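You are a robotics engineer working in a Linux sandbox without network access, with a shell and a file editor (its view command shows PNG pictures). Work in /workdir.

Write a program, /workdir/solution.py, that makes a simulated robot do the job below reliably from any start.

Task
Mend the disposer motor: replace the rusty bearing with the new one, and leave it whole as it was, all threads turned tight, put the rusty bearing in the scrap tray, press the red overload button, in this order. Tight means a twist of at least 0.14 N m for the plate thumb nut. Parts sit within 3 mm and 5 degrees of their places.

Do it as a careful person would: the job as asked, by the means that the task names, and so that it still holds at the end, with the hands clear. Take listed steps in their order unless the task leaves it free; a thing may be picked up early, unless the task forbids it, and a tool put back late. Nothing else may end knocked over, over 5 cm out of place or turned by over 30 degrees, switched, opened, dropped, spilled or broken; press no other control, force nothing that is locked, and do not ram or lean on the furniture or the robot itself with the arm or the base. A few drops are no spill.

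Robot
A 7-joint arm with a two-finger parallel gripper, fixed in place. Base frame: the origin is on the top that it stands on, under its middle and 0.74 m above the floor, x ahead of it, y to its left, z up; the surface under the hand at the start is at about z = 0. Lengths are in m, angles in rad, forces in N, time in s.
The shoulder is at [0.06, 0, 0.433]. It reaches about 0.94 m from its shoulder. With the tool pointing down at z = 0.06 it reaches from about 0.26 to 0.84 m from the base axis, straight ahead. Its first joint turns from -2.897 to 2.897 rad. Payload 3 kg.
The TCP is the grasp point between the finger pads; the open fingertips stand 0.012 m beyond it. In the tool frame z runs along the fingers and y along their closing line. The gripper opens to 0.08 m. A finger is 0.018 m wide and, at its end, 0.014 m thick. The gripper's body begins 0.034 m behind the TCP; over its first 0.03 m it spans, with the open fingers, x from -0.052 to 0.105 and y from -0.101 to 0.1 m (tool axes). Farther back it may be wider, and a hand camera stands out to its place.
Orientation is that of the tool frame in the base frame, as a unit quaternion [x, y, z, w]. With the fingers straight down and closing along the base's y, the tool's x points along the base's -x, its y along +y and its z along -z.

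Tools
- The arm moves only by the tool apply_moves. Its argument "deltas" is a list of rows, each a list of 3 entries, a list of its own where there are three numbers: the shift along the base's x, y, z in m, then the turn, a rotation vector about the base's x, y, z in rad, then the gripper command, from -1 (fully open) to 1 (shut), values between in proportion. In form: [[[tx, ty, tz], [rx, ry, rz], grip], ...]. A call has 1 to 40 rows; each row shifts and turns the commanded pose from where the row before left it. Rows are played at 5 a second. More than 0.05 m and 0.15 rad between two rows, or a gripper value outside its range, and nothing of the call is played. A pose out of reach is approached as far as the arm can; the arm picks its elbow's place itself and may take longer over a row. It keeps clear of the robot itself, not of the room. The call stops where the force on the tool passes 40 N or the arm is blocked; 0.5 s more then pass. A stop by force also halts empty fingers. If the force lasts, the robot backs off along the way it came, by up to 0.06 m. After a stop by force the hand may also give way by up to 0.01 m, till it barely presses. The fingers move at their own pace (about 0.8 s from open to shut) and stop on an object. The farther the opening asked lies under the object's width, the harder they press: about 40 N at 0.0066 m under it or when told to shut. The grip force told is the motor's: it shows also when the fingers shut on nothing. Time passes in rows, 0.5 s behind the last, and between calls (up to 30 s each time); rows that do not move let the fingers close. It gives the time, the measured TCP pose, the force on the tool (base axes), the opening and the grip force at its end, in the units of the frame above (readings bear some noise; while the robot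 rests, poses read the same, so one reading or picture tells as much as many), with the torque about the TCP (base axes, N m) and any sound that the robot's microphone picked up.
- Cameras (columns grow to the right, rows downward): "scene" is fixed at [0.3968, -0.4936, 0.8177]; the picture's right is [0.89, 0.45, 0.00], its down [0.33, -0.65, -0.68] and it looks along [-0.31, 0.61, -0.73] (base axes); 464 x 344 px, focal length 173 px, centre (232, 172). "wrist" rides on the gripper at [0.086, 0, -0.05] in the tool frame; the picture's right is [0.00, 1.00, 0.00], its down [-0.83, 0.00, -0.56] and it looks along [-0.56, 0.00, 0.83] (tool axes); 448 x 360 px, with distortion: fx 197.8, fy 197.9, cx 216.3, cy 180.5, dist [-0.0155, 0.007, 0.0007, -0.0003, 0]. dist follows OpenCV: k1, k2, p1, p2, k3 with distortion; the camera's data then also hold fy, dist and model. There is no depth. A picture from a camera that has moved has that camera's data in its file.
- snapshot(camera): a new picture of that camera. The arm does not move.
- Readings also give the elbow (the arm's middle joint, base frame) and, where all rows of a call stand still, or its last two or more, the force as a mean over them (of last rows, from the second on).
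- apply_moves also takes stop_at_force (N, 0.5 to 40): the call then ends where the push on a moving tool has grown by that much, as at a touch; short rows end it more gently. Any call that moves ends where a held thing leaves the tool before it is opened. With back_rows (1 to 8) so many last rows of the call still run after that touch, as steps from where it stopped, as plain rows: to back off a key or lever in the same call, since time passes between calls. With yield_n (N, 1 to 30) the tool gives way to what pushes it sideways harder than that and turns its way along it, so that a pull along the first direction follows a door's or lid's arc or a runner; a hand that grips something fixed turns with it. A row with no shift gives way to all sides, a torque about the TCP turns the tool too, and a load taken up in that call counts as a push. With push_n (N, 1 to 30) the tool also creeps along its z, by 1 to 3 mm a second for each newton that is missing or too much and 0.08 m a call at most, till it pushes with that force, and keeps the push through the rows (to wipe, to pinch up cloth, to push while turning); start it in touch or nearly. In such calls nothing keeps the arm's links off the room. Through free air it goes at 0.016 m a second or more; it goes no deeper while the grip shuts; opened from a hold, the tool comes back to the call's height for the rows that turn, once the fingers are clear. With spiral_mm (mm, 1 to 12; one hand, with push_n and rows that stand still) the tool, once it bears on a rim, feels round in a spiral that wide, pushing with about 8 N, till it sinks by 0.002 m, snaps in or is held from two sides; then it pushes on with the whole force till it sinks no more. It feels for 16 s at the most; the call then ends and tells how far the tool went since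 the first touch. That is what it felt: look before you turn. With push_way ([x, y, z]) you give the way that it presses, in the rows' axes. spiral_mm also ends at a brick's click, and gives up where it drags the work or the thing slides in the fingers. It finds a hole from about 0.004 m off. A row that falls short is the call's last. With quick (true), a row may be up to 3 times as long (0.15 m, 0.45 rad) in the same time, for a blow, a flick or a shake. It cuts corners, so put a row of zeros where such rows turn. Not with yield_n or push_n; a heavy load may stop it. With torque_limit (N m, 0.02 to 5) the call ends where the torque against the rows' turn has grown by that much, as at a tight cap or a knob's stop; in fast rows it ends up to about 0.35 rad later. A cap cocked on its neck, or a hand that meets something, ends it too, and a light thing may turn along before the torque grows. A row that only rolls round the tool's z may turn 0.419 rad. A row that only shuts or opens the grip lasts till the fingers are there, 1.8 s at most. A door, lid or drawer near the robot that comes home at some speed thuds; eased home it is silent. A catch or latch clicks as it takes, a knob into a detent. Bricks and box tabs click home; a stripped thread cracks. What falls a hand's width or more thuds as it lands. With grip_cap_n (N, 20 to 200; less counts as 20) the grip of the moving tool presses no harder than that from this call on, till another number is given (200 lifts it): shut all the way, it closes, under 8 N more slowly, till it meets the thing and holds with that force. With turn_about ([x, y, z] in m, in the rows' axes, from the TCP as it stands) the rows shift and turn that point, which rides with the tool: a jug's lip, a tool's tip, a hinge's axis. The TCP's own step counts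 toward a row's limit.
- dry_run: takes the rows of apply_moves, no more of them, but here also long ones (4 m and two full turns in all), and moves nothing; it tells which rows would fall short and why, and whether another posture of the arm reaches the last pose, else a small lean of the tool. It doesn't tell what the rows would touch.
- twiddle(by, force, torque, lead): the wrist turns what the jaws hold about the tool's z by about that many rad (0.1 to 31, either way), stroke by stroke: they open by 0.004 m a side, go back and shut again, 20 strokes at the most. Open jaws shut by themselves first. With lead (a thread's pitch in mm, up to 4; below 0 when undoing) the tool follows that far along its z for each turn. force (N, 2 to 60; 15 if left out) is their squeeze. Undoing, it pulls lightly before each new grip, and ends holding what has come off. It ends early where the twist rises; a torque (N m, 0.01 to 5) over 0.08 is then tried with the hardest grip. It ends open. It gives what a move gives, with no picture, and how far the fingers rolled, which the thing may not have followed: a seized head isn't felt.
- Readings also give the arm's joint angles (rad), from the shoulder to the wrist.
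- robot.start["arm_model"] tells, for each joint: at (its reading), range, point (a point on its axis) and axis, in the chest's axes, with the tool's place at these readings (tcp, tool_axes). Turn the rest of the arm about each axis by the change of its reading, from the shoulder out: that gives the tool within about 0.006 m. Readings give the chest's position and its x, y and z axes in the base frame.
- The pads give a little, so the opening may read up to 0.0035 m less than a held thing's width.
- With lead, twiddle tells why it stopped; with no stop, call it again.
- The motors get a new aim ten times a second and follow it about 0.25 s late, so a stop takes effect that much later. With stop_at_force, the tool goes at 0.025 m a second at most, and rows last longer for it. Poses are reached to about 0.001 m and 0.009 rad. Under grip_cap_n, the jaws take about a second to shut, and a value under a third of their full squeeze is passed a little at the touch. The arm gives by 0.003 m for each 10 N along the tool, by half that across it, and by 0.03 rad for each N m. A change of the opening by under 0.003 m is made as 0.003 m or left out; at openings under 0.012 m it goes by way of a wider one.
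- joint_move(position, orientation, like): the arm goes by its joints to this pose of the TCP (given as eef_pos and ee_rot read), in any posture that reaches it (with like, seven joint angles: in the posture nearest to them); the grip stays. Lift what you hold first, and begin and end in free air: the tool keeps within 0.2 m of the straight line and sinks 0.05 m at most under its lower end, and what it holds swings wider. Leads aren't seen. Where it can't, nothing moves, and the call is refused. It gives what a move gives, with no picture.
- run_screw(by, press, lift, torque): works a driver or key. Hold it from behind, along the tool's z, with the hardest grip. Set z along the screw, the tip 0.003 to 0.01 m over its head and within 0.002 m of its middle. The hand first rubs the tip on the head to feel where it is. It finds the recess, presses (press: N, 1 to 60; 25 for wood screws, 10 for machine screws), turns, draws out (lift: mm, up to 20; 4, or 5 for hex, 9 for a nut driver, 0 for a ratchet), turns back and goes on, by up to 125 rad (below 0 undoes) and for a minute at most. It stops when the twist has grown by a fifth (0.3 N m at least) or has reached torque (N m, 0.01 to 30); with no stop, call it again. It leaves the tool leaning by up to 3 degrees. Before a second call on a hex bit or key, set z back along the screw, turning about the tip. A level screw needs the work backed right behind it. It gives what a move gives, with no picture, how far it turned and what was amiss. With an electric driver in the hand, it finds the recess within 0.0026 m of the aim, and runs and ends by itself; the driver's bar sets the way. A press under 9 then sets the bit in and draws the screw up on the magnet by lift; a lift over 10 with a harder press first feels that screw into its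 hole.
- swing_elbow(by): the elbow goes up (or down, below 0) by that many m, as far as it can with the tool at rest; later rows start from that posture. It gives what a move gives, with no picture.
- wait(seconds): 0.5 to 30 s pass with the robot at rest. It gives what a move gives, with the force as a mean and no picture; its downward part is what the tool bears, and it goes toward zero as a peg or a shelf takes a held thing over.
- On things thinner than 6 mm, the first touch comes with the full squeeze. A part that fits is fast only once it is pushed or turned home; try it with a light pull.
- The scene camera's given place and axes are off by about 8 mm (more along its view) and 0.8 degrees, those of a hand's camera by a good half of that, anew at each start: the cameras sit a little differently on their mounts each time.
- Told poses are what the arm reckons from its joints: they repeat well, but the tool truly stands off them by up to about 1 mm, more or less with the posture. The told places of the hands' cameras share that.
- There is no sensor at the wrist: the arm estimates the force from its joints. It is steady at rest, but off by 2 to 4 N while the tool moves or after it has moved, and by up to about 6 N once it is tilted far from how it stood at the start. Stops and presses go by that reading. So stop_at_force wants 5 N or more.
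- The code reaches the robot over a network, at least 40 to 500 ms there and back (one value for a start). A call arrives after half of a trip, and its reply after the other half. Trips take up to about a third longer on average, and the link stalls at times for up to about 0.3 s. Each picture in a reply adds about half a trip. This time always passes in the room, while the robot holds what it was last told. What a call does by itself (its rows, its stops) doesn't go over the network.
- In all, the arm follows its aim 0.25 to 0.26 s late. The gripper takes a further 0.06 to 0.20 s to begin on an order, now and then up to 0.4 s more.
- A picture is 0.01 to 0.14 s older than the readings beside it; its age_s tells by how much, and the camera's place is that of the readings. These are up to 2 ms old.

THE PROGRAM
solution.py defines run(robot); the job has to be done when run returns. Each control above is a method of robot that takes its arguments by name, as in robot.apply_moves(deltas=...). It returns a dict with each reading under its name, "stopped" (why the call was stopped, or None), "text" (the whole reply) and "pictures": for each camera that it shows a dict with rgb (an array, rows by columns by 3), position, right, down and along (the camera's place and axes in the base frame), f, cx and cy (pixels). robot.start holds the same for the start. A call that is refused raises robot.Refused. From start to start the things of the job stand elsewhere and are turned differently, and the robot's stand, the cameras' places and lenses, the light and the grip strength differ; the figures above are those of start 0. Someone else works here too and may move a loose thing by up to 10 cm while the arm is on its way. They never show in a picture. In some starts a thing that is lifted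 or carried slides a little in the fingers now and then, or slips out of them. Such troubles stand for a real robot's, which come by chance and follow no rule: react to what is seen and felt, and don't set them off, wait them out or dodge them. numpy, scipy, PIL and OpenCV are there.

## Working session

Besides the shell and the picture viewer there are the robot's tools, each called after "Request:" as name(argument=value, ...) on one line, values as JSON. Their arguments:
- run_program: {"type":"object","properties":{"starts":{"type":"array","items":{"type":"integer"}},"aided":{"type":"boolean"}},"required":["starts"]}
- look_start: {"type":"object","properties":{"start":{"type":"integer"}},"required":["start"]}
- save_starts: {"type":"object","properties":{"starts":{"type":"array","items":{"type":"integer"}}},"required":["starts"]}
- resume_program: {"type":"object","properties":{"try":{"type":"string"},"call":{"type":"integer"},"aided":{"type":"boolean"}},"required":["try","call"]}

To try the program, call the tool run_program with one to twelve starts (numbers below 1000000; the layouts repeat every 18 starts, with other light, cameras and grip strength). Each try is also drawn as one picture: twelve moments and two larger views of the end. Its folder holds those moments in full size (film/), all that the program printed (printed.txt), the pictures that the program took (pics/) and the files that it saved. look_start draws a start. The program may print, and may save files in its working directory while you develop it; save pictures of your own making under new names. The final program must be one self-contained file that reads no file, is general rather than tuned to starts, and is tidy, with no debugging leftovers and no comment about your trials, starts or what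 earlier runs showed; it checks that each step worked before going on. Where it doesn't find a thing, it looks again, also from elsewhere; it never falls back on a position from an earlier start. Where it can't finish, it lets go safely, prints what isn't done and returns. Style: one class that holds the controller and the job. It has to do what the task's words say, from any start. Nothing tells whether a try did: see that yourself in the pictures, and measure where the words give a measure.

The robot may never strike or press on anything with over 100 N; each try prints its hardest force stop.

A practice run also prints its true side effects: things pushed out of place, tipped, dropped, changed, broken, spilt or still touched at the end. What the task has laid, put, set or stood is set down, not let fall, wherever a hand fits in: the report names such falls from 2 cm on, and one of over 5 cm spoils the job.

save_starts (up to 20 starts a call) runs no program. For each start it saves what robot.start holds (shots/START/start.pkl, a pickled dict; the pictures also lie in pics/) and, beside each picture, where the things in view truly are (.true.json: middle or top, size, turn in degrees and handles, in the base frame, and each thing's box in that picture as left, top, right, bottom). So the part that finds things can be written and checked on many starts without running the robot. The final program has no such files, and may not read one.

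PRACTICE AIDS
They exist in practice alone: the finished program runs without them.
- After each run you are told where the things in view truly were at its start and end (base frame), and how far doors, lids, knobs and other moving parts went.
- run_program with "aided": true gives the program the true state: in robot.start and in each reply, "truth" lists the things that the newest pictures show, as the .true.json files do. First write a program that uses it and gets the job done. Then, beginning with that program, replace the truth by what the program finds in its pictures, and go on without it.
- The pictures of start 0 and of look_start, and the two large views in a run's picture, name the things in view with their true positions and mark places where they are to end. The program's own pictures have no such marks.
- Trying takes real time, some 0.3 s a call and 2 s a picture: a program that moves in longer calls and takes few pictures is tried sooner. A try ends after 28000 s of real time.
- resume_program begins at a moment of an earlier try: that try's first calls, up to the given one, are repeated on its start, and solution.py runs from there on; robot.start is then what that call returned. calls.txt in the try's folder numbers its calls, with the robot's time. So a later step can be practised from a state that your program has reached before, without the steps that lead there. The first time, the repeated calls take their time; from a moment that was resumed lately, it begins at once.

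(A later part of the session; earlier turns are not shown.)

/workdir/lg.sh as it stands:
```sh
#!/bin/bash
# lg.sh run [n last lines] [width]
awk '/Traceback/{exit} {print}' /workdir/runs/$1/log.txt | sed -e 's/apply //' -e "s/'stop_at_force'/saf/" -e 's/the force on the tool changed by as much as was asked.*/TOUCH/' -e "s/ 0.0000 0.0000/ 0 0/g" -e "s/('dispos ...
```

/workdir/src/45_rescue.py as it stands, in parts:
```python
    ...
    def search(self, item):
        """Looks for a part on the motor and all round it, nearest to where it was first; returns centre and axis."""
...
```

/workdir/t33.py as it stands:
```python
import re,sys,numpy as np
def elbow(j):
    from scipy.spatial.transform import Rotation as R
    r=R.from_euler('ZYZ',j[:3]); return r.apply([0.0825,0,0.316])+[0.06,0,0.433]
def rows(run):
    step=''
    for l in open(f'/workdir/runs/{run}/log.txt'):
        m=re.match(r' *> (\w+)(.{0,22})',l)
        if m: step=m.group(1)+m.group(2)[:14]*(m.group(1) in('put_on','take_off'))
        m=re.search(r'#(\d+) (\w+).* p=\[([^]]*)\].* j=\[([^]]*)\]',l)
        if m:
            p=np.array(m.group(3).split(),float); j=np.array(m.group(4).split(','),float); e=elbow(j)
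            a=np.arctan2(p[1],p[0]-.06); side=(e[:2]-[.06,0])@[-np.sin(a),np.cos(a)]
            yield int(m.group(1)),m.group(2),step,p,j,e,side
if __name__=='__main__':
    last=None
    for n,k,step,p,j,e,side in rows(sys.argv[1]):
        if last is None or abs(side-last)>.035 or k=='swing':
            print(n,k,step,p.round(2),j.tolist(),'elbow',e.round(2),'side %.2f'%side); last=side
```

Request:
run_program(starts=[1,3,5,6,7,8,11,13,14,15,16,17], aided=true)

```text
start 1: the program ran to its end; ended at 80 s after 45 calls; force stops 0; side effects: none; picture: runs/032_start1/film.png
truly, at the start (base frame, m): jammed disposer motor middle [0.46, 0.064, 0.083], turned -6.0 degrees; new bearing middle [0.256, 0.088, 0.01], turned 1.0 degrees; motor end plate middle [0.46, 0.064, 0.16], turned -6.0 degrees; plate thumb nut middle [0.391, 0.071, 0.16], turned -6.0 degrees; plate thumb nut middle [0.528, 0.057, 0.16], turned -6.0 degrees; jam scrap top [0.665, 0.113, 0.004], turned -21.0 degrees; red overload button middle [0.484, 0.009, 0.153], slid to -0.0 (shut 0.0, open 0.004)
truly, at the end (base frame, m): jammed disposer motor middle [0.46, 0.064, 0.083], turned -6.0 degrees; new bearing middle [0.547, -0.129, 0.006], turned -56.0 degrees; motor end plate middle [0.46, 0.064, 0.16], turned -6.0 degrees; plate thumb nut middle [0.391, 0.071, 0.16], turned -6.0 degrees; plate thumb nut middle [0.528, 0.057, 0.16], turned -6.0 degrees; jam scrap top [0.665, 0.113, 0.004], turned -21.0 degrees; red overload button middle [0.484, 0.009, 0.153], slid to -0.0 (shut 0.0, open 0.004); scrap tray middle [0.665, 0.113, 0.011], turned -21.0 degrees; spare bearing tray middle [0.256, 0.088, 0.006], turned 1.0 degrees
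truly, parts that move: red overload button slides from 0 (shut) to 4 (open) mm: -0 at the start, -0 to -0 on the way, -0 at the end
None

start 3: the program ran to its end; ended at 68 s after 43 calls; force stops 0; side effects: none; picture: runs/032_start3/film.png
truly, at the start (base frame, m): jammed disposer motor middle [0.48, 0.222, 0.083], turned -4.0 degrees; new bearing middle [0.219, 0.144, 0.01], turned 2.0 degrees; motor end plate middle [0.48, 0.222, 0.16], turned -4.0 degrees; plate thumb nut middle [0.411, 0.226, 0.16], turned -4.0 degrees; plate thumb nut middle [0.549, 0.217, 0.16], turned -4.0 degrees; jam scrap top [0.713, 0.228, 0.004], turned -20.0 degrees; red overload button middle [0.507, 0.168, 0.153], slid to -0.0 (shut 0.0, open 0.004)
truly, at the end (base frame, m): jammed disposer motor middle [0.48, 0.222, 0.083], turned -4.0 degrees; new bearing middle [0.658, 0.103, 0.006], turned -153.0 degrees; motor end plate middle [0.48, 0.222, 0.16], turned -4.0 degrees; plate thumb nut middle [0.549, 0.217, 0.16], turned -4.0 degrees; jam scrap top [0.713, 0.228, 0.004], turned -20.0 degrees; scrap tray middle [0.713, 0.228, 0.011], turned -20.0 degrees; disposer motor leaflet middle [0.735, 0.458, 0.133], turned -6.0 degrees
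truly, parts that move: red overload button slides from 0 (shut) to 4 (open) mm: -0 at the start, -0 to -0 on the way, -0 at the end
None

start 5: the program ran to its end; ended at 88 s after 50 calls; force stops 0; side effects: none; picture: runs/032_start5/film.png
truly, at the start (base frame, m): jammed disposer motor middle [0.251, 0.47, 0.083], turned 54.0 degrees; new bearing middle [0.061, 0.25, 0.01], turned 56.0 degrees; motor end plate middle [0.251, 0.47, 0.16], turned 54.0 degrees; plate thumb nut middle [0.211, 0.414, 0.16], turned 54.0 degrees; plate thumb nut middle [0.292, 0.526, 0.16], turned 54.0 degrees; jam scrap top [0.419, 0.623, 0.004], turned 36.0 degrees; red overload button middle [0.311, 0.464, 0.153], slid to -0.0 (shut 0.0, open 0.004)
truly, at the end (base frame, m): jammed disposer motor middle [0.251, 0.47, 0.083], turned 54.0 degrees; new bearing middle [0.411, 0.325, 0.006], turned -121.0 degrees; motor end plate middle [0.251, 0.47, 0.16], turned 54.0 degrees; plate thumb nut middle [0.211, 0.414, 0.16], turned 54.0 degrees; plate thumb nut middle [0.292, 0.526, 0.16], turned 54.0 degrees; jam scrap top [0.419, 0.623, 0.004], turned 36.0 degrees; red overload button middle [0.311, 0.464, 0.153], slid to -0.0 (shut 0.0, open 0.004); scrap tray middle [0.419, 0.623, 0.011], turned 36.0 degrees; spare bearing tray middle [0.061, 0.25, 0.006], turned 56.0 degrees
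truly, parts that move: red overload button slides from 0 (shut) to 4 (open) mm: -0 at the start, -0 to -0 on the way, -0 at the end
None

start 6: the program ran to its end; ended at 114 s after 75 calls; force stops 0; side effects: none; picture: runs/032_start6/film.png
truly, at the start (base frame, m): jammed disposer motor middle [0.174, 0.466, 0.083], turned -14.0 degrees; new bearing middle [0.044, 0.246, 0.01], turned 24.0 degrees; motor end plate middle [0.174, 0.466, 0.16], turned -14.0 degrees; plate thumb nut middle [0.107, 0.482, 0.16], turned -14.0 degrees; plate thumb nut middle [0.242, 0.45, 0.16], turned -14.0 degrees; jam scrap top [0.364, 0.692, 0.004], turned 55.0 degrees; grinding chamber leaflet middle [-0.01, 0.809, 0.813], turned 45.0 degrees
truly, at the end (base frame, m): jammed disposer motor middle [0.174, 0.466, 0.083], turned -14.0 degrees; new bearing middle [0.318, 0.307, 0.006], turned -11.0 degrees; motor end plate middle [0.174, 0.466, 0.16], turned -14.0 degrees; plate thumb nut middle [0.242, 0.45, 0.16], turned -14.0 degrees; jam scrap top [0.364, 0.692, 0.004], turned 55.0 degrees; red overload button middle [0.191, 0.408, 0.153], slid to -0.0 (shut 0.0, open 0.004); spare bearing tray middle [0.044, 0.246, 0.006], turned 24.0 degrees; scrap tray middle [0.364, 0.692, 0.011], turned 55.0 degrees
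truly, parts that move: red overload button slides from 0 (shut) to 4 (open) mm: -0 at the start, -0 to -0 on the way, -0 at the end
None

start 7: the program ran to its end; ended at 69 s after 40 calls; force stops 0; side effects: none; picture: runs/032_start7/film.png
truly, at the start (base frame, m): jammed disposer motor middle [0.505, 0.115, 0.083], turned -5.0 degrees; new bearing middle [0.284, 0.132, 0.01], turned -34.0 degrees; motor end plate middle [0.505, 0.115, 0.16], turned -5.0 degrees; plate thumb nut middle [0.436, 0.12, 0.16], turned -5.0 degrees; plate thumb nut middle [0.574, 0.109, 0.16], turned -5.0 degrees; jam scrap top [0.779, 0.049, 0.004], turned 31.0 degrees; red overload button middle [0.531, 0.06, 0.153], slid to -0.0 (shut 0.0, open 0.004)
truly, at the end (base frame, m): jammed disposer motor middle [0.505, 0.115, 0.083], turned -5.0 degrees; new bearing middle [0.666, -0.029, 0.006], turned -119.0 degrees; motor end plate middle [0.505, 0.115, 0.16], turned -5.0 degrees; plate thumb nut middle [0.574, 0.109, 0.16], turned -5.0 degrees; jam scrap top [0.779, 0.049, 0.004], turned 31.0 degrees; scrap tray middle [0.779, 0.049, 0.011], turned 31.0 degrees; disposer motor leaflet middle [0.757, 0.336, 0.133], turned 0.0 degrees
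truly, parts that move: red overload button slides from 0 (shut) to 4 (open) mm: -0 at the start, -0 to -0 on the way, -0 at the end
None

start 8: the program ran to its end; ended at 68 s after 43 calls; force stops 0; side effects: none; picture: runs/032_start8/film.png
truly, at the start (base frame, m): jammed disposer motor middle [0.523, 0.099, 0.083], turned -55.0 degrees; new bearing middle [0.239, 0.109, 0.01], turned -17.0 degrees; motor end plate middle [0.523, 0.099, 0.16], turned -55.0 degrees; plate thumb nut middle [0.483, 0.155, 0.16], turned -55.0 degrees; plate thumb nut middle [0.563, 0.043, 0.16], turned -55.0 degrees; jam scrap top [0.753, 0.209, 0.004], turned 5.0 degrees; red overload button middle [0.498, 0.044, 0.153], slid to -0.0 (shut 0.0, open 0.004)
truly, at the end (base frame, m): jammed disposer motor middle [0.523, 0.099, 0.083], turned -55.0 degrees; new bearing middle [0.586, -0.102, 0.006], turned -57.0 degrees; motor end plate middle [0.523, 0.099, 0.16], turned -55.0 degrees; plate thumb nut middle [0.563, 0.043, 0.16], turned -55.0 degrees; jam scrap top [0.753, 0.209, 0.004], turned 5.0 degrees; red overload button middle [0.498, 0.044, 0.153], slid to -0.0 (shut 0.0, open 0.004); scrap tray middle [0.753, 0.209, 0.011], turned 5.0 degrees
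truly, parts that move: red overload button slides from 0 (shut) to 4 (open) mm: -0 at the start, -0 to -0 on the way, -0 at the end
None

start 11: the program ran to its end; ended at 76 s after 46 calls; force stops 0; side effects: none; picture: runs/032_start11/film.png
truly, at the start (base frame, m): jammed disposer motor middle [0.276, 0.47, 0.083], turned 65.0 degrees; new bearing middle [-0.009, 0.279, 0.01], turned 51.0 degrees; motor end plate middle [0.276, 0.47, 0.16], turned 65.0 degrees; plate thumb nut middle [0.246, 0.408, 0.16], turned 65.0 degrees; plate thumb nut middle [0.306, 0.532, 0.16], turned 65.0 degrees; jam scrap top [0.432, 0.621, 0.004], turned 45.0 degrees
truly, at the end (base frame, m): jammed disposer motor middle [0.276, 0.47, 0.083], turned 65.0 degrees; new bearing middle [0.452, 0.351, 0.006], turned -126.0 degrees; motor end plate middle [0.276, 0.47, 0.16], turned 65.0 degrees; plate thumb nut middle [0.246, 0.408, 0.16], turned 65.0 degrees; plate thumb nut middle [0.306, 0.532, 0.16], turned 65.0 degrees; jam scrap top [0.432, 0.621, 0.004], turned 45.0 degrees; red overload button middle [0.336, 0.475, 0.153], slid to -0.0 (shut 0.0, open 0.004); scrap tray middle [0.432, 0.621, 0.011], turned 45.0 degrees
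truly, parts that move: red overload button slides from 0 (shut) to 4 (open) mm: -0 at the start, -0 to -0 on the way, -0 at the end
None

start 13: the program ran to its end; ended at 74 s after 40 calls; force stops 0; side effects: none; picture: runs/032_start13/film.png
truly, at the start (base frame, m): jammed disposer motor middle [0.407, 0.145, 0.083], turned 2.0 degrees; new bearing middle [0.198, 0.175, 0.01], turned 3.0 degrees; motor end plate middle [0.407, 0.145, 0.16], turned 2.0 degrees; plate thumb nut middle [0.338, 0.143, 0.16], turned 2.0 degrees; plate thumb nut middle [0.476, 0.148, 0.16], turned 2.0 degrees; jam scrap top [0.65, 0.169, 0.004], turned 8.0 degrees; red overload button middle [0.438, 0.095, 0.153], slid to -0.0 (shut 0.0, open 0.004); grinding chamber leaflet middle [0.465, 0.579, 0.813], turned 0.0 degrees
truly, at the end (base frame, m): jammed disposer motor middle [0.407, 0.145, 0.083], turned 2.0 degrees; new bearing middle [0.477, -0.056, 0.006], turned -154.0 degrees; motor end plate middle [0.407, 0.145, 0.16], turned 2.0 degrees; plate thumb nut middle [0.476, 0.148, 0.16], turned 2.0 degrees; jam scrap top [0.65, 0.169, 0.004], turned 8.0 degrees; red overload button middle [0.438, 0.095, 0.153], slid to -0.0 (shut 0.0, open 0.004); scrap tray middle [0.65, 0.169, 0.011], turned 8.0 degrees; spare bearing tray middle [0.198, 0.175, 0.006], turned 3.0 degrees
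truly, parts that move: red overload button slides from 0 (shut) to 4 (open) mm: -0 at the start, -0 to -0 on the way, -0 at the end
None

start 14: the program ran to its end; ended at 58 s after 41 calls; force stops 0; side effects: none; picture: runs/032_start14/film.png
truly, at the start (base frame, m): jammed disposer motor middle [0.516, 0.197, 0.083], turned 19.0 degrees; new bearing middle [0.191, 0.181, 0.01], turned 28.0 degrees; motor end plate middle [0.516, 0.197, 0.16], turned 19.0 degrees; plate thumb nut middle [0.451, 0.174, 0.16], turned 19.0 degrees; plate thumb nut middle [0.582, 0.22, 0.16], turned 19.0 degrees; jam scrap top [0.774, 0.2, 0.004], turned -38.0 degrees; red overload button middle [0.562, 0.158, 0.153], slid to -0.0 (shut 0.0, open 0.004)
truly, at the end (base frame, m): jammed disposer motor middle [0.516, 0.197, 0.083], turned 19.0 degrees; new bearing middle [0.677, 0.053, 0.006], turned 28.0 degrees; motor end plate middle [0.516, 0.197, 0.16], turned 19.0 degrees; plate thumb nut middle [0.582, 0.22, 0.16], turned 19.0 degrees; jam scrap top [0.774, 0.2, 0.004], turned -38.0 degrees; red overload button middle [0.562, 0.158, 0.153], slid to -0.0 (shut 0.0, open 0.004); scrap tray middle [0.774, 0.2, 0.011], turned -38.0 degrees; disposer motor leaflet middle [0.742, 0.468, 0.133], turned 1.0 degrees
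truly, parts that move: red overload button slides from 0 (shut) to 4 (open) mm: -0 at the start, -0 to -0 on the way, -0 at the end
None

start 15: the program ran to its end; ended at 56 s after 42 calls; force stops 0; side effects: none; picture: runs/032_start15/film.png
truly, at the start (base frame, m): jammed disposer motor middle [0.563, 0.109, 0.083], turned 44.0 degrees; new bearing middle [0.299, 0.119, 0.01], turned 27.0 degrees; motor end plate middle [0.563, 0.109, 0.16], turned 44.0 degrees; plate thumb nut middle [0.514, 0.061, 0.16], turned 44.0 degrees; plate thumb nut middle [0.613, 0.157, 0.16], turned 44.0 degrees; jam scrap top [0.793, 0.153, 0.004], turned 19.0 degrees; blue work t-shirt middle [0.402, 0.427, 0.04], its own corners (two of the hem, then the upper outer ends) [[0.392, 0.31, 0.002], [0.383, 0.438, 0.002], [0.506, 0.326, 0.002], [0.331, 0.354, 0.001]], the middle of its top edge [0.426, 0.56, 0.005], 13% lying open
truly, at the end (base frame, m): jammed disposer motor middle [0.563, 0.109, 0.083], turned 44.0 degrees; new bearing middle [0.564, -0.098, 0.006], turned -53.0 degrees; motor end plate middle [0.563, 0.109, 0.16], turned 44.0 degrees; plate thumb nut middle [0.514, 0.061, 0.16], turned 44.0 degrees; plate thumb nut middle [0.613, 0.157, 0.16], turned 44.0 degrees; jam scrap top [0.793, 0.153, 0.004], turned 19.0 degrees; scrap tray middle [0.793, 0.153, 0.011], turned 19.0 degrees; spare bearing tray middle [0.299, 0.119, 0.006], turned 27.0 degrees
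truly, parts that move: red overload button slides from 0 (shut) to 4 (open) mm: -0 at the start, -0 to -0 on the way, -0 at the end
None

start 16: the program ran to its end; ended at 66 s after 44 calls; force stops 0; side effects: none; picture: runs/032_start16/film.png
truly, at the start (base frame, m): jammed disposer motor middle [0.173, 0.391, 0.083], turned 48.0 degrees; new bearing middle [-0.028, 0.307, 0.01], turned 62.0 degrees; motor end plate middle [0.173, 0.391, 0.16], turned 48.0 degrees; plate thumb nut middle [0.127, 0.34, 0.16], turned 48.0 degrees; plate thumb nut middle [0.219, 0.442, 0.16], turned 48.0 degrees; jam scrap top [0.326, 0.572, 0.004], turned 31.0 degrees; red overload button middle [0.232, 0.378, 0.153], slid to -0.0 (shut 0.0, open 0.004)
truly, at the end (base frame, m): jammed disposer motor middle [0.173, 0.391, 0.083], turned 48.0 degrees; new bearing middle [0.365, 0.311, 0.006], turned -87.0 degrees; motor end plate middle [0.173, 0.391, 0.16], turned 48.0 degrees; plate thumb nut middle [0.127, 0.34, 0.16], turned 48.0 degrees; plate thumb nut middle [0.219, 0.442, 0.16], turned 48.0 degrees; jam scrap top [0.326, 0.572, 0.004], turned 31.0 degrees; red overload button middle [0.232, 0.378, 0.153], slid to -0.0 (shut 0.0, open 0.004); scrap tray middle [0.326, 0.572, 0.011], turned 31.0 degrees; spare bearing tray middle [-0.028, 0.307, 0.006], turned 62.0 degrees
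truly, parts that move: red overload button slides from 0 (shut) to 4 (open) mm: -0 at the start, -0 to -0 on the way, -0 at the end
None

start 17: the program ran to its end; ended at 65 s after 39 calls; force stops 0; side effects: none; picture: runs/032_start17/film.png
truly, at the start (base frame, m): jammed disposer motor middle [0.52, 0.153, 0.083], turned -31.0 degrees; new bearing middle [0.297, 0.208, 0.01], turned 5.0 degrees; motor end plate middle [0.52, 0.153, 0.16], turned -31.0 degrees; plate thumb nut middle [0.461, 0.188, 0.16], turned -31.0 degrees; plate thumb nut middle [0.579, 0.117, 0.16], turned -31.0 degrees; jam scrap top [0.745, 0.098, 0.004], turned 4.0 degrees; red overload button middle [0.519, 0.093, 0.153], slid to -0.0 (shut 0.0, open 0.004)
truly, at the end (base frame, m): jammed disposer motor middle [0.52, 0.153, 0.083], turned -31.0 degrees; new bearing middle [0.633, -0.032, 0.006], turned -47.0 degrees; motor end plate middle [0.52, 0.153, 0.16], turned -31.0 degrees; plate thumb nut middle [0.579, 0.117, 0.16], turned -31.0 degrees; jam scrap top [0.745, 0.098, 0.004], turned 4.0 degrees; red overload button middle [0.519, 0.093, 0.153], slid to -0.0 (shut 0.0, open 0.004); scrap tray middle [0.745, 0.098, 0.011], turned 4.0 degrees
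truly, parts that move: red overload button slides from 0 (shut) to 4 (open) mm: -0 at the start, -0 to -0 on the way, -0 at the end
None
```

```bash
cd /workdir && cat > t38.py <<'E'
import glob,os,sys,re,numpy as np
from t33 import rows
for d in sorted(glob.glob(f'runs/{sys.argv[1]}_start*'),key=lambda d:int(d.split('start')[1])):
    run=os.path.basename(d); R=list(rows(run)); t=open(d+'/log.txt').read()
    m=re.search(r'> take_up \{name:new bearing.*?< go_down \[([^]]*)\]',t,re.S)
    print(run,'side %.2f..%.2f'%(min(r[6] for r in R),max(r[6] for r in R)),'jo',[r[4][2].item() for r in R if r[1]=='joint'],'sw',sum(r[1]=='swing' for r in R),'dry-short',t.count('would fall short'),'yaw,lean',m and m.group(1).split()[3:],'!!',re.findall(r"!! (?:take_off|put_on|take_up|scrap|press_button|survey) \w+\('(.{5,45})",t)[:3],'LEANT' if 'leant' in t else '')
E
python3 t38.py 032; ./lg.sh 032_start6 75 170 | grep -v "fit (" | head -40
```

```text
032_start1 side -0.03..0.04 jo [-0.0] sw 1 dry-short 0 yaw,lean ['1.2000', '0.4000'] !! [] 
032_start3 side -0.06..0.06 jo [0.0] sw 1 dry-short 0 yaw,lean ['3.7000', '-0.2500'] !! [] 
032_start5 side -0.16..0.03 jo [] sw 0 dry-short 0 yaw,lean ['4.7000', '-0.4000'] !! [] 
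032_start6 side -0.19..0.12 jo [] sw 0 dry-short 10 yaw,lean ['1.7000', '0.7000'] !! [] 
032_start7 side -0.10..0.05 jo [] sw 0 dry-short 0 yaw,lean ['2.3000', '-0.1200'] !! [] 
032_start8 side -0.06..0.15 jo [0.0] sw 1 dry-short 0 yaw,lean ['0.7000', '0.4000'] !! [] 
032_start11 side -0.14..0.04 jo [0.1] sw 1 dry-short 0 yaw,lean ['4.7000', '0.0000'] !! [] 
032_start13 side -0.07..0.08 jo [] sw 0 dry-short 0 yaw,lean ['3.4000', '-0.2500'] !! [] 
032_start14 side -0.15..0.02 jo [] sw 0 dry-short 0 yaw,lean ['0.9000', '0.5500'] !! [] 
032_start15 side -0.16..0.06 jo [] sw 0 dry-short 0 yaw,lean ['2.1000', '-0.1200'] !! [] 
032_start16 side -0.02..0.02 jo [] sw 0 dry-short 0 yaw,lean ['4.4000', '0.0000'] !! [] 
032_start17 side -0.06..0.07 jo [] sw 0 dry-short 0 yaw,lean ['1.6000', '0.0000'] !! [] 
  sightings view26 ()
  sightings view28 ((0.7943,[0.0445 0.2444 0.0004 0 0 0.0000]))
  sightings view30 ((0.8315,[0.0443 0.2446 0.0002 0 0 0.0000]))
  < agreed_sighting (1.626,[0.0443 0.2446 0.0002 0 0 0.0000])
  < locate (0.4925,[0.0446 0.2450 0.0064],[0.0591 -0.0691 0.9959])
  #31 t=60 n=5  p=[0.2890 0.3581 0.2899] f=[-0.2,-1.0,1.3] tz=0.19 gap=0.0802 j=[-0.1,0.4,1.1,2.2,-0.3,1.4,0.3]
  #32 snap (mot, [0.174, 0.466, 0.083], -14.0) ('new bearing', [0.044, 0.246, 0.01], 24.0) (pl, [0.174, 0.466, 0.16], -14.0) (nut, [0.107, 0.482, 0.16], -14.0) (nut, [0.2
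  #33 t=62 n=4  p=[0.3498 0.4195 0.2896] f=[0.1,-2.0,0.8] tz=0.46 gap=0.0802 j=[0.1,0.6,1.0,1.8,-0.4,1.5,0.3]
  #34 snap (mot, [0.174, 0.466, 0.083], -14.0) ('new bearing', [0.044, 0.246, 0.01], 24.0) (pl, [0.174, 0.466, 0.16], -14.0) (nut, [0.107, 0.482, 0.16], -14.0) (nut, [0.2
  #35 t=63 n=4  p=[0.3800 0.3314 0.2898] f=[-0.6,1.3,0.9] tz=0.15 gap=0.0802 j=[-0.1,0.5,1.0,2.1,-0.3,1.4,0.3]
  #36 snap (mot, [0.174, 0.466, 0.083], -14.0) ('new bearing', [0.044, 0.246, 0.01], 24.0) (pl, [0.174, 0.466, 0.16], -14.0) (nut, [0.242, 0.45, 0.16], -14.0)  
  sightings view32 ()
  sightings view34 ()
  sightings view36 ()
  < agreed_sighting (0,[0.0000 0 0 0 0 0.0000])
  < locate (0.2966,[0.1653 0.4031 0.1703],[0.2119 0.9356 0.2824])
  #37 t=76 n=13  p=[-0.0678 0.4410 0.2904] f=[2.0,0.2,0.8] tz=-0.02 gap=0.0802 j=[0.8,0.6,1.2,2.0,-0.5,1.5,0.4]
  #38 snap (mot, [0.174, 0.466, 0.083], -14.0) ('new bearing', [0.044, 0.246, 0.01], 24.0) (pl, [0.174, 0.466, 0.16], -14.0) (nut, [0.107, 0.482, 0.16], -14.0) (nut, [0.2
  #39 t=78 n=4  p=[-0.0005 0.5046 0.2893] f=[0.9,0.2,0.6] tz=-0.03 gap=0.0802 j=[0.8,0.7,1.1,1.8,-0.5,1.6,0.4]
  #40 snap (mot, [0.174, 0.466, 0.083], -14.0) ('new bearing', [0.044, 0.246, 0.01], 24.0) (pl, [0.174, 0.466, 0.16], -14.0) (nut, [0.107, 0.482, 0.16], -14.0) (nut, [0.2
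  #41 t=79 n=4  p=[0.0251 0.4214 0.2899] f=[-0.1,0.7,-0.5] tz=0.16 gap=0.0802 j=[0.5,0.5,1.2,2.2,-0.4,1.4,0.3]
  #42 snap (mot, [0.174, 0.466, 0.083], -14.0) ('new bearing', [0.044, 0.246, 0.01], 24.0) (pl, [0.174, 0.466, 0.16], -14.0) (nut, [0.107, 0.482, 0.16], -14.0) (nut, [0.2
  sightings view38 ((0.844,[0.0462 0.2450 0.0010 0 0 0.0000]))
  sightings view40 ((0.8567,[0.0460 0.2446 0.0006 0 0 0.0000]))
  sightings view42 ((0.7656,[0.0460 0.2440 0.0004 0 0 0.0000]))
  < agreed_sighting (2.466,[0.0460 0.2446 0.0006 0 0 0.0000])
 < search ([0.0460 0.2446 0.0055],[0.0000 0.0000 1.0000])
> take_up {name:new bearing,pose:[0.0460 0.2446 0.0040 0 0 0.0000],lost:False,misses:()}
 #43 t=83 n=3  p=[0.0255 0.4216 0.2899] f=[-0.2,0.2,-0.8] tz=0.20 gap=0.049 j=[0.5,0.5,1.2,2.2,-0.4,1.4,0.3]
 #44 dry would fall short: row 32 (row 32: the arm would meet the robot's body; short by 0.023 m and 0.0 rad; no clear 
 #45 dry would fall short: row 31 (row 31: the arm would meet the robot's body; short by 0.023 m and 0.0 rad; no clear 
 #46 dry would fall short: row 30 (row 30: the arm would meet the robot's body; short by 0.023 m and 0.0 rad; no clear 
 #47 dry would fall short: row 31 (row 31: the arm would meet the robot's body; short by 0.023 m and 0.0 rad; no clear 
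 #48 dry would fall short: row 33 (row 33: the arm would meet the robot's body; short by 0.023 m and 0.0 rad; no clear 
 #49 dry would fall short: row 32 (row 32: the arm would meet the robot's body; short by 0.023 m and 0.0 rad; no clear 
 #50 dry would fall short: row 32 (row 32: the arm would meet the robot's body; short by 0.023 m and 0.0 rad; no clear 
 #51 dry would fall short: row 33 (row 33: the arm would meet the robot's body; short by 0.023 m and 0.0 rad; no clear 
 #52 dry would fall short: row 32 (row 32: the arm would meet the robot's body; short by 0.023 m and 0.0 rad; no clear 
 #53 dry would fall short: row 32 (row 32: the arm would meet the robot's body; short by 0.023 m and 0.0 rad; no clear 
 #54 dry every row is in reach
```

```bash
cd /workdir && cat build.sh && wc -l src/*.py && awk 'length>120{print FILENAME": "FNR}' src/*.py
```

```text
#!/bin/bash
# build.sh [dev|final] [extra file]
cd /workdir
if [ "$1" = final ]; then cat src/*.py > solution.py; else cat src/*.py tracer.py $2 > solution.py; fi
python3 -m py_compile solution.py && wc -l solution.py
  129 src/00_head.py
  264 src/10_motion.py
  201 src/20_vision.py
  327 src/30_find.py
  164 src/35_lost.py
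  174 src/40_hold.py
  171 src/45_rescue.py
  234 src/50_job.py
 1664 total
```

```bash
cd /workdir && cat src/00_head.py src/10_motion.py
```

```text
"""Mends the disposer motor: swaps its bearing, closes it, scraps the old bearing, resets it."""

from contextlib import suppress

import cv2
import numpy as np
from scipy.optimize import least_squares
from scipy.spatial.transform import Rotation

# Hue, its spread (degrees), and the least and the most saturation.
COLOURS = {
    "red": (0, 10, 0.45, 1),
    "rust": (18, 12, 0.35, 0.58),
    "bronze": (36, 10, 0.42, 1),
    "brass": (44, 10, 0.42, 1),
    "blue": (218, 20, 0.3, 1),
    "steel": (0, 180, 0, 0.2),
}
EDGE_NOISE = 1.0
SURE, MISS_TRUST = 0.5, 0.8

# Shapes, in metres from the middle of their underside. Circles are (x, y, z, radius), boxes are
# level rectangles (x0, x1, y0, y1, z), solids are upright cylinders (x, y, low, high, radius) that
# hide what lies behind them, and spots are coloured rings (x, y, z, radius, colour).
BEARING = {
    "circles": [(0, 0, 0.011, 0.0175), (0, 0, 0.011, 0.015), (0, 0, 0.011, 0.0105),
                (0, 0, 0.011, 0.008), (0, 0, 0, 0.0175)],
    "solids": [(0, 0, 0, 0.0107, 0.0172)],
    "width": 0.035, "height": 0.011, "grasp": 0.0138,
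}
NUT = {
    "circles": [(0, 0, 0.0118, 0.0102), (0, 0, 0.0113, 0.0033), (0, 0, 0.0018, 0.0105)],
    "solids": [(0, 0, 0.002, 0.0104, 0.0103)],
    "spots": [(0, 0, 0.0118, 0.008, "brass")],
    "width": 0.0213, "height": 0.012, "grasp": 0.0142,
}
PARTS = {
    "near nut": NUT,
    "far nut": NUT,
    "collar": {
        "circles": [(0, 0, 0.012, 0.0129), (0, 0, 0.012, 0.0079), (0, 0, 0.0004, 0.0129)],
        "solids": [(0, 0, 0, 0.0117, 0.0127)],
        "spots": [(0, 0, 0.012, 0.0105, "bronze")],
        "width": 0.026, "height": 0.012, "grasp": 0.014,
    },
    "rusty bearing": dict(BEARING, spots=[(0, 0, 0.011, 0.0162, "rust")],
                          circles=[(0, 0, 0.011, 0.0175), (0, 0, 0.011, 0.008), (0, 0, 0, 0.0175)]),
    "new bearing": dict(BEARING, spots=[(0, 0, 0.011, 0.0128, "blue")]),
    "plate": {
        "circles": [(0, 0, 0.004, 0.081), (0, 0, 0.019, 0.023), (0, 0, 0.019, 0.0111),
                    (0, 0, 0.004, 0.023), (0.03, -0.052, 0.004, 0.007), (-0.026, 0.052, 0.0094, 0.0082)],
        "boxes": [(-0.026, 0.014, -0.064, -0.04, 0.0043)],
        "solids": [(0, 0, 0.004, 0.0185, 0.0225)],
        "spots": [(0.0065, -0.0465, 0.0043, 0.001, "red"), (0, 0, 0.004, 0.045, "steel")],
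        "width": 0.0448, "height": 0.019, "grasp": 0.0175, "keyed": True,
    },
}
BUTTON = np.array([0.03, -0.052, 0.159])
BUTTON_TRAVEL = 0.004
HOUSING = {
    "circles": [],
    "boxes": [(-0.095, 0.095, -0.09, 0.09, 0.017)],
    "solids": [(0, 0, 0.017, 0.149, 0.0805), (0.03, -0.052, 0.15, 0.1585, 0.005)],
    "spots": [(*BUTTON, 0.002, "red")],
    "keyed": True,
}
OPEN_TOP = [(0, 0, 0.15, 0.081), (0, 0, 0.15, 0.077), (0, 0, 0.166, 0.0065), (*BUTTON, 0.005)]
STUD, POST_TOP = 0.069, 0.166
# The open motor's top as rings (x, y, inner radius, outer radius, height).
RELIEF = [(0, 0, -1, 0.081, 0.112), (0, 0, -1, 0.011, 0.126), (0, 0, -1, 0.007, POST_TOP),
          (0, 0, 0.043, 0.058, 0.127), (0, 0, 0.045, 0.056, 0.131), (0, 0, 0.077, 0.081, 0.15),
          (-STUD, 0, -1, 0.004, POST_TOP), (STUD, 0, -1, 0.004, POST_TOP),
          (*BUTTON[:2], -1, 0.012, 0.149), (*BUTTON[:2], -1, 0.005, BUTTON[2])]
SEATS = {
    "bearing": np.array([0, 0, 0.126]),
    "collar": np.array([0, 0, 0.137]),
    "plate": np.array([0, 0, 0.15]),
    "near stud": np.array([-STUD, 0, 0.154]),
    "far stud": np.array([STUD, 0, 0.154]),
}
MOTOR_RADIUS, MOTOR_HEIGHT, BOARD_TOP = 0.081, 0.17, 0.017
TRAY_SIZE, TRAY_FLOOR, TRAY_RIMS = (0.11, 0.13), 0.004, {"red": 0.022, "blue": 0.011}
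THREAD_PITCH, THREAD_RUN = 0.001, 0.006
TIGHT_TORQUE = 0.18

# The robot: its shoulder axis, its stand's plate, and boxes round the hand in the tool frame.
SHOULDER, SHOULDER_HEIGHT = np.array([0.06, 0.0]), 0.433
WRIST_BACK, WRIST_ASIDE, WRIST_GIRTH = 0.207, 0.088, 0.06
STAND = np.array([[-0.2, -0.13, 0.07], [0.146, 0.213, 0.1]])
HAND = [((-0.022, -0.101, -0.07), (0.022, 0.101, -0.034)),
        ((-0.031, -0.101, -0.105), (0.031, 0.101, -0.07)),
        ((-0.052, -0.03, -0.09), (-0.03, 0.03, -0.045)),
        ((0.078, -0.013, -0.072), (0.0975, 0.013, -0.051)),
        ((0.1, -0.013, -0.072), (0.105, 0.013, -0.062)),
        ((-0.045, -0.045, -0.26), (0.045, 0.045, -0.105))]
FINGERTIP, FINGER_HALF_WIDTH, FINGER_THICKNESS, SPARE_GAP = 0.012, 0.009, 0.014, 0.014
PALM_HEIGHT = 0.045
CAMERA, CAMERA_LEAN = (0.086, 0, -0.05), 0.57
LEANS = (0.0, -0.12, 0.25, -0.25, 0.4, 0.55, -0.4, 0.7)
STEEP_LEANS = (-0.55, -0.65, 0.85, 0.97)
WRIST_TURN = (-1.5, 3.25)
STROKE = (-2.9, 1.2)
TRANSIT, HIGH, NEAREST, MARGIN = 0.215, 0.29, 0.315, 0.007


class MotorMender:
    """The arm's controller, its eyes and the job."""

    def __init__(self, robot):
        self.robot = robot
        self.state = robot.start
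        self.gap = robot.start["finger_gap"]
        self.mount = np.zeros(6)
        self.calibrated = False
        self.motor = None
        self.fitted = {"bearing": "rusty bearing", "collar": "collar", "plate": "plate",
                       "near stud": "near nut", "far stud": "far nut"}
        self.lying = []
        self.held = None
        self.hold = None
        self.askew = None
        self.way_up = []
        self.trays = {}
        self.bench = None
        self.hand = np.vstack([
            np.stack(np.meshgrid(*[np.linspace(a, b, int((b - a) / 0.02) + 2) for a, b in zip(*box)]),
                     -1).reshape(-1, 3) for box in HAND])
        self.follow_arm()

    # ------------------------------------------------------------------ the arm
    # A stance is [x, y, z, yaw, lean]: at yaw 0 the camera is on the base's side of the fingers,
    # and a lean above 0 raises the camera's side.

    @staticmethod
    def attitude(yaw, lean):
        return Rotation.from_euler("ZY", [yaw, lean + np.pi])

    @staticmethod
    def polar(point):
        x, y = np.asarray(point)[:2] - SHOULDER
        return np.hypot(x, y), np.arctan2(y, x)

    @staticmethod
    def heading(angle):
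        return np.array([np.cos(angle), np.sin(angle)])

    @property
    def tcp(self):
        return np.array(self.state["eef_pos"], float)

    @property
    def tool(self):
        return Rotation.from_quat(self.state["ee_rot"])

    def follow_arm(self):
        """Takes the measured pose for the commanded one."""
        axes = self.tool.as_matrix()
        yaw = np.arctan2(-axes[0, 1], axes[1, 1])
        by_joint = self.polar(self.tcp)[1] - self.state["joint angles"][6]
        yaw += 2 * np.pi * np.round((by_joint - yaw) / (2 * np.pi))
        self.aim = np.r_[self.tcp, yaw, np.arctan2(axes[2, 0], -axes[2, 2])]
        self.aim_turn = self.tool

    def wrist_yaws(self, point, yaws=np.arange(0, 6.28, 0.1)):
        """Those of the yaws, give or take whole turns, that the wrist can take at the point."""
        base = self.polar(point)[1] + WRIST_TURN[0]
        turned = base + (np.asarray(yaws, float) - base) % (2 * np.pi)
        return [yaw for yaw in turned if yaw - base < WRIST_TURN[1] - WRIST_TURN[0]]

    def easy_yaw(self, point, yaws):
        """The one of the yaws, give or take whole turns, that is nearest to the middle of the wrist's range."""
        middle = self.polar(point)[1] + np.mean(WRIST_TURN)
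        return middle + min((np.asarray(yaws) - middle + np.pi) % (2 * np.pi) - np.pi, key=abs)

    def grip(self):
        return float(np.clip(1 - self.gap / 0.04, -1, 1))

    def rows(self, path, step, twist=0.14):
        rows, stance, turn = [], self.aim, self.aim_turn
        for goal in path:
            change = np.asarray(goal) - stance
            count = int(max(np.linalg.norm(change[:3]) / step, np.linalg.norm(change[3:]) / twist)) + 1
            for k in range(1, count + 1):
                following = self.attitude(*(stance + change * k / count)[3:])
                rows.append([(change[:3] / count).tolist(), (following * turn.inv()).as_rotvec().tolist(), self.grip()])
                turn = following
            stance = np.asarray(goal)
        return rows

    def reachable(self, path):
        rows = self.rows(path, 0.04)
        if len(rows) > 40:
            rows = self.rows(path, 0.12, 0.6)
        return len(rows) <= 40 and "fall short" not in self.robot.dry_run(deltas=rows)["text"]

    def play(self, rows, **options):
        """Plays rows; tells whether they all ran. Raises when the held part is lost."""
        whole = True
        for first in range(0, len(rows), 40):
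            self.state = self.robot.apply_moves(deltas=rows[first:first + 40], **options)
            if self.state["stopped"] or "out of reach" in self.state["text"]:
                whole = False
                break
        if not whole:
            self.follow_arm()
        if self.held and ("left the tool" in self.state["text"] or self.state["finger_gap"] < 0.007):
            name, self.held = self.held, None
            self.note_lying(name, np.r_[self.tcp, 0, 0, 0], lost=True)
            raise RuntimeError(f"the {name} slipped out of the fingers")
        return whole

    def still(self, count):
        return [[[0, 0, 0], [0, 0, 0], self.grip()]] * count

    def glide(self, *path, step=0.04, **options):
        """Moves through the stances; tells whether it got to the last."""
        if self.held:
            step = min(step, 0.025)
        if not self.play(self.rows(path, step, 0.1 if self.held else 0.14) + self.still(1), **options):
            return False
        self.aim = np.array(path[-1], float)
        self.aim_turn = self.attitude(*self.aim[3:])
        return True

    def go(self, *path, step=0.04):
        if not self.glide(*path, step=step):
            raise RuntimeError(f"the arm was stopped on its way: {self.state['stopped'] or 'out of reach'}")

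    def at_height(self, z):
        return np.r_[self.aim[:2], z, self.aim[3:]]

    def settle(self, tolerance=0.0004):
        """Nudges the tool until its measured pose agrees with the commanded one."""
        for _ in range(3):
            shift = self.aim[:3] - self.tcp
            turn = (self.aim_turn * self.tool.inv()).as_rotvec()
            if np.linalg.norm(shift[:2]) < tolerance and abs(shift[2]) < 0.001 and np.linalg.norm(turn) < 0.008:
                return
            self.play([[(0.8 * shift).tolist(), (0.8 * turn).tolist(), self.grip()]] + self.still(1))

    def touch(self, z, force=7, step=0.003):
        """Goes to the height unless something is in the way; tells whether it touched."""
        stance = self.at_height(z)
        touched = not self.glide(stance, step=step, stop_at_force=force)
        if touched:
            self.aim[3:] = stance[3:]
        return touched

    def roll(self, joint):
        """Rolls the hand about its own axis until the last joint reads this much; returns the turn."""
        change = self.state["joint angles"][6] - joint
        count = int(abs(change) / 0.35) + 1
        turn = self.aim_turn.apply([0, 0, -change / count])
        if not self.play([[[0, 0, 0], turn.tolist(), self.grip()]] * count + self.still(1)):
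            raise RuntimeError("the wrist was stopped in a turn")
        self.aim[3] += change
        self.aim_turn = Rotation.from_rotvec(count * turn) * self.aim_turn
        return abs(change)

    def raise_elbow(self):
        self.state = self.robot.swing_elbow(by=0.2)
        self.follow_arm()

    def straighten(self):
        """Unwinds the shoulder if it has twisted so that the elbow would swing out; tells whether the arm moved."""
        _, forward, twist = self.state["joint angles"][:3]
        if not self.calibrated or abs(twist) < (1.1 if forward < 0 else 2.0):
            return False
        azimuth, yaw = self.polar(self.motor)[1], self.easy_yaw(self.motor, [self.aim[3]])
        self.raise_elbow()
        self.travel([*SHOULDER + 0.5 * self.heading(azimuth), HIGH, yaw, 0])
        with suppress(self.robot.Refused):
            self.state = self.robot.joint_move(position=self.tcp.tolist(), orientation=self.state["ee_rot"],
                                               like=[azimuth, 0.1, 0, 2.3, 0, 0.8, azimuth - yaw])
        self.follow_arm()
        return True

    def jaws(self, gap):
        if gap > 0:
            self.held = None
        self.gap = min(gap, 0.08)
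        self.play(self.still(3 if gap else 4))

    def gripping(self, name):
        return -0.0035 < self.state["finger_gap"] - PARTS[name]["width"] < 0.002

    def wrist(self, stance):
        """Where the wrist is at a stance, with the elbow over the arm's line."""
        back = self.attitude(*stance[3:]).apply([0, 0, -1])
        inward = -np.r_[self.heading(self.polar(stance)[1]), 0]
        return stance[:3] + WRIST_BACK * back + WRIST_ASIDE * self.unit(inward - (inward @ back) * back)

    def cramped(self, path):
        """Whether the wrist comes so near the shoulder on the path that the elbow has to swing out."""
        wrists = np.array([self.wrist(stance) for start, end in zip(path, path[1:])
                           for stance in np.linspace(start, end, 4)]) - (*SHOULDER, SHOULDER_HEIGHT)
        return np.linalg.norm(wrists, axis=1).min() < 0.21 or np.linalg.norm(wrists[:, :2], axis=1).min() < 0.178

    def clearance(self, stance, load=0.03):
        """The room between the hand, with a load of this radius, and the motor, the stand or the bench."""
        points = self.attitude(*stance[3:]).apply(self.hand) + stance[:3]
        points = np.vstack([points, self.wrist(stance), stance[:3] - (0, 0, FINGERTIP)])
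        girth = np.zeros(len(points))
        girth[-2] = WRIST_GIRTH
        wide = np.linalg.norm(points[:, :2] - self.motor[:2], axis=1) - MOTOR_RADIUS
        wide[-1] -= MOTOR_RADIUS if self.held == "plate" else load
        high = points[:, 2] - MOTOR_HEIGHT
        to_motor = np.hypot(np.maximum(wide, 0), np.maximum(high, 0)) - girth
        to_stand = np.linalg.norm(np.maximum(np.maximum(STAND[0] - points, points - STAND[1]), 0), axis=1) - girth
        return min(to_motor.min(), to_stand.min() + 0.9 * MARGIN, points[:-1, 2].min() - 0.003)

    def clear_path(self, path, room):
        for start, end in zip(path, path[1:]):
            count = int(max(np.linalg.norm((end - start)[:3]) / 0.015, np.abs(end - start)[3:].max() / 0.15)) + 2
            if any(self.clearance(s) < room for s in np.linspace(start, end, count)):
                return False
        return True

    def route(self, stance):
        """The way to a stance: straight where that is clear, else over the motor and round the base."""
        stance = np.asarray(stance, float)
        line = np.linspace(self.aim, stance, 12)
        radii = [self.polar(s)[0] for s in line]
        if min(radii) >= min(NEAREST, radii[0], radii[-1]) - 0.003 and self.clear_path([self.aim, stance], 0.025):
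            return [stance]
        (r0, a0), (r1, a1) = self.polar(self.aim), self.polar(stance)
        line[:, 2] = np.linspace(max(self.aim[2], TRANSIT), max(stance[2], TRANSIT), len(line))
        for s, r, a in zip(line, np.linspace(r0, r1, len(line)), np.linspace(a0, a1, len(line))):
            s[:2] = SHOULDER + r * self.heading(a)
            s[2] = max(s[2], TRANSIT - 0.02 - self.attitude(*s[3:]).apply(self.hand)[:, 2].min())
        return [*line[[0, 3, 6, 9, 11]], stance]

    def travel(self, stance):
        self.go(*self.route(stance))

    def ways_down(self, stances, hover):
        """The stances with ways to just short of them, those that leave the elbow in line first."""
        later = []
        for stance in stances:
            radius, angle = self.polar(stance)
            near = stance + (0, 0, hover, 0, 0)
            detours = [(height, swing) for swing in (0, -0.5, 0.5) for height in (0.16, 0.12, 0.09)]
            for height, swing in [(TRANSIT, 0)] + detours * int(radius < NEAREST):
                entry = SHOULDER + max(radius, NEAREST) * self.heading(angle + swing)
                way = [np.r_[entry, max(TRANSIT, near[2]), near[3:]],
                       np.r_[near[:2], max(height, near[2]), near[3:]], near]
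                if self.cramped([*way, stance]):
                    later.append((stance, way))
                else:
                    yield stance, way
        yield from later

    def go_down(self, stances, hover, **options):
        """Goes to just short of the first of the stances that the arm can get to; returns that stance."""
        for stance, way in self.ways_down(stances, hover):
            if self.clear_path([*way, stance], MARGIN) and self.reachable([*self.route(way[0]), *way, stance]):
                self.travel(way[0])
                if self.straighten():
                    self.travel(way[0])
                self.way_up = way[::-1]
                if self.reachable([*way[1:], stance]) and self.glide(*way[1:], **options):
                    return stance
                self.rise()
        raise RuntimeError("the hand finds no way down to the place")

    def rise(self):
        """Goes up to the height of travel: the way the hand came, else straight up, else away from the base."""
        way = [stance for stance in self.way_up if stance[2] > self.aim[2] - 0.005]
        if way:
            self.glide(self.at_height(way[0][2]), *way)
        self.way_up = []
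        if self.aim[2] > TRANSIT - 0.003 or self.glide(self.at_height(TRANSIT)):
            return
        for swing in (0, -0.5, 0.5, -1, 1):
            self.raise_elbow()
            radius, angle = self.polar(self.aim)
            stance = np.r_[SHOULDER + max(radius, NEAREST) * self.heading(angle + swing), TRANSIT, self.aim[3:]]
            if self.clear_path([self.aim, stance], 0) and self.glide(stance):
                return
        raise RuntimeError("the hand finds no way up")

    def look(self):
        view = self.develop(self.robot.snapshot(camera="wrist")["pictures"]["wrist"], self.state["finger_gap"])
        view["tool"] = self.tool.as_matrix()
        return view

    def look_down(self, point, height=0.37):
        """A view from straight over a point, or from as near to that as the arm gets."""
        radius, angle = self.polar(point)
        place = SHOULDER + np.clip(radius + 0.045, 0.3, 0.62) * self.heading(angle)
        self.glide(*self.route([*place, height, angle, CAMERA_LEAN]))
        return self.look()
```

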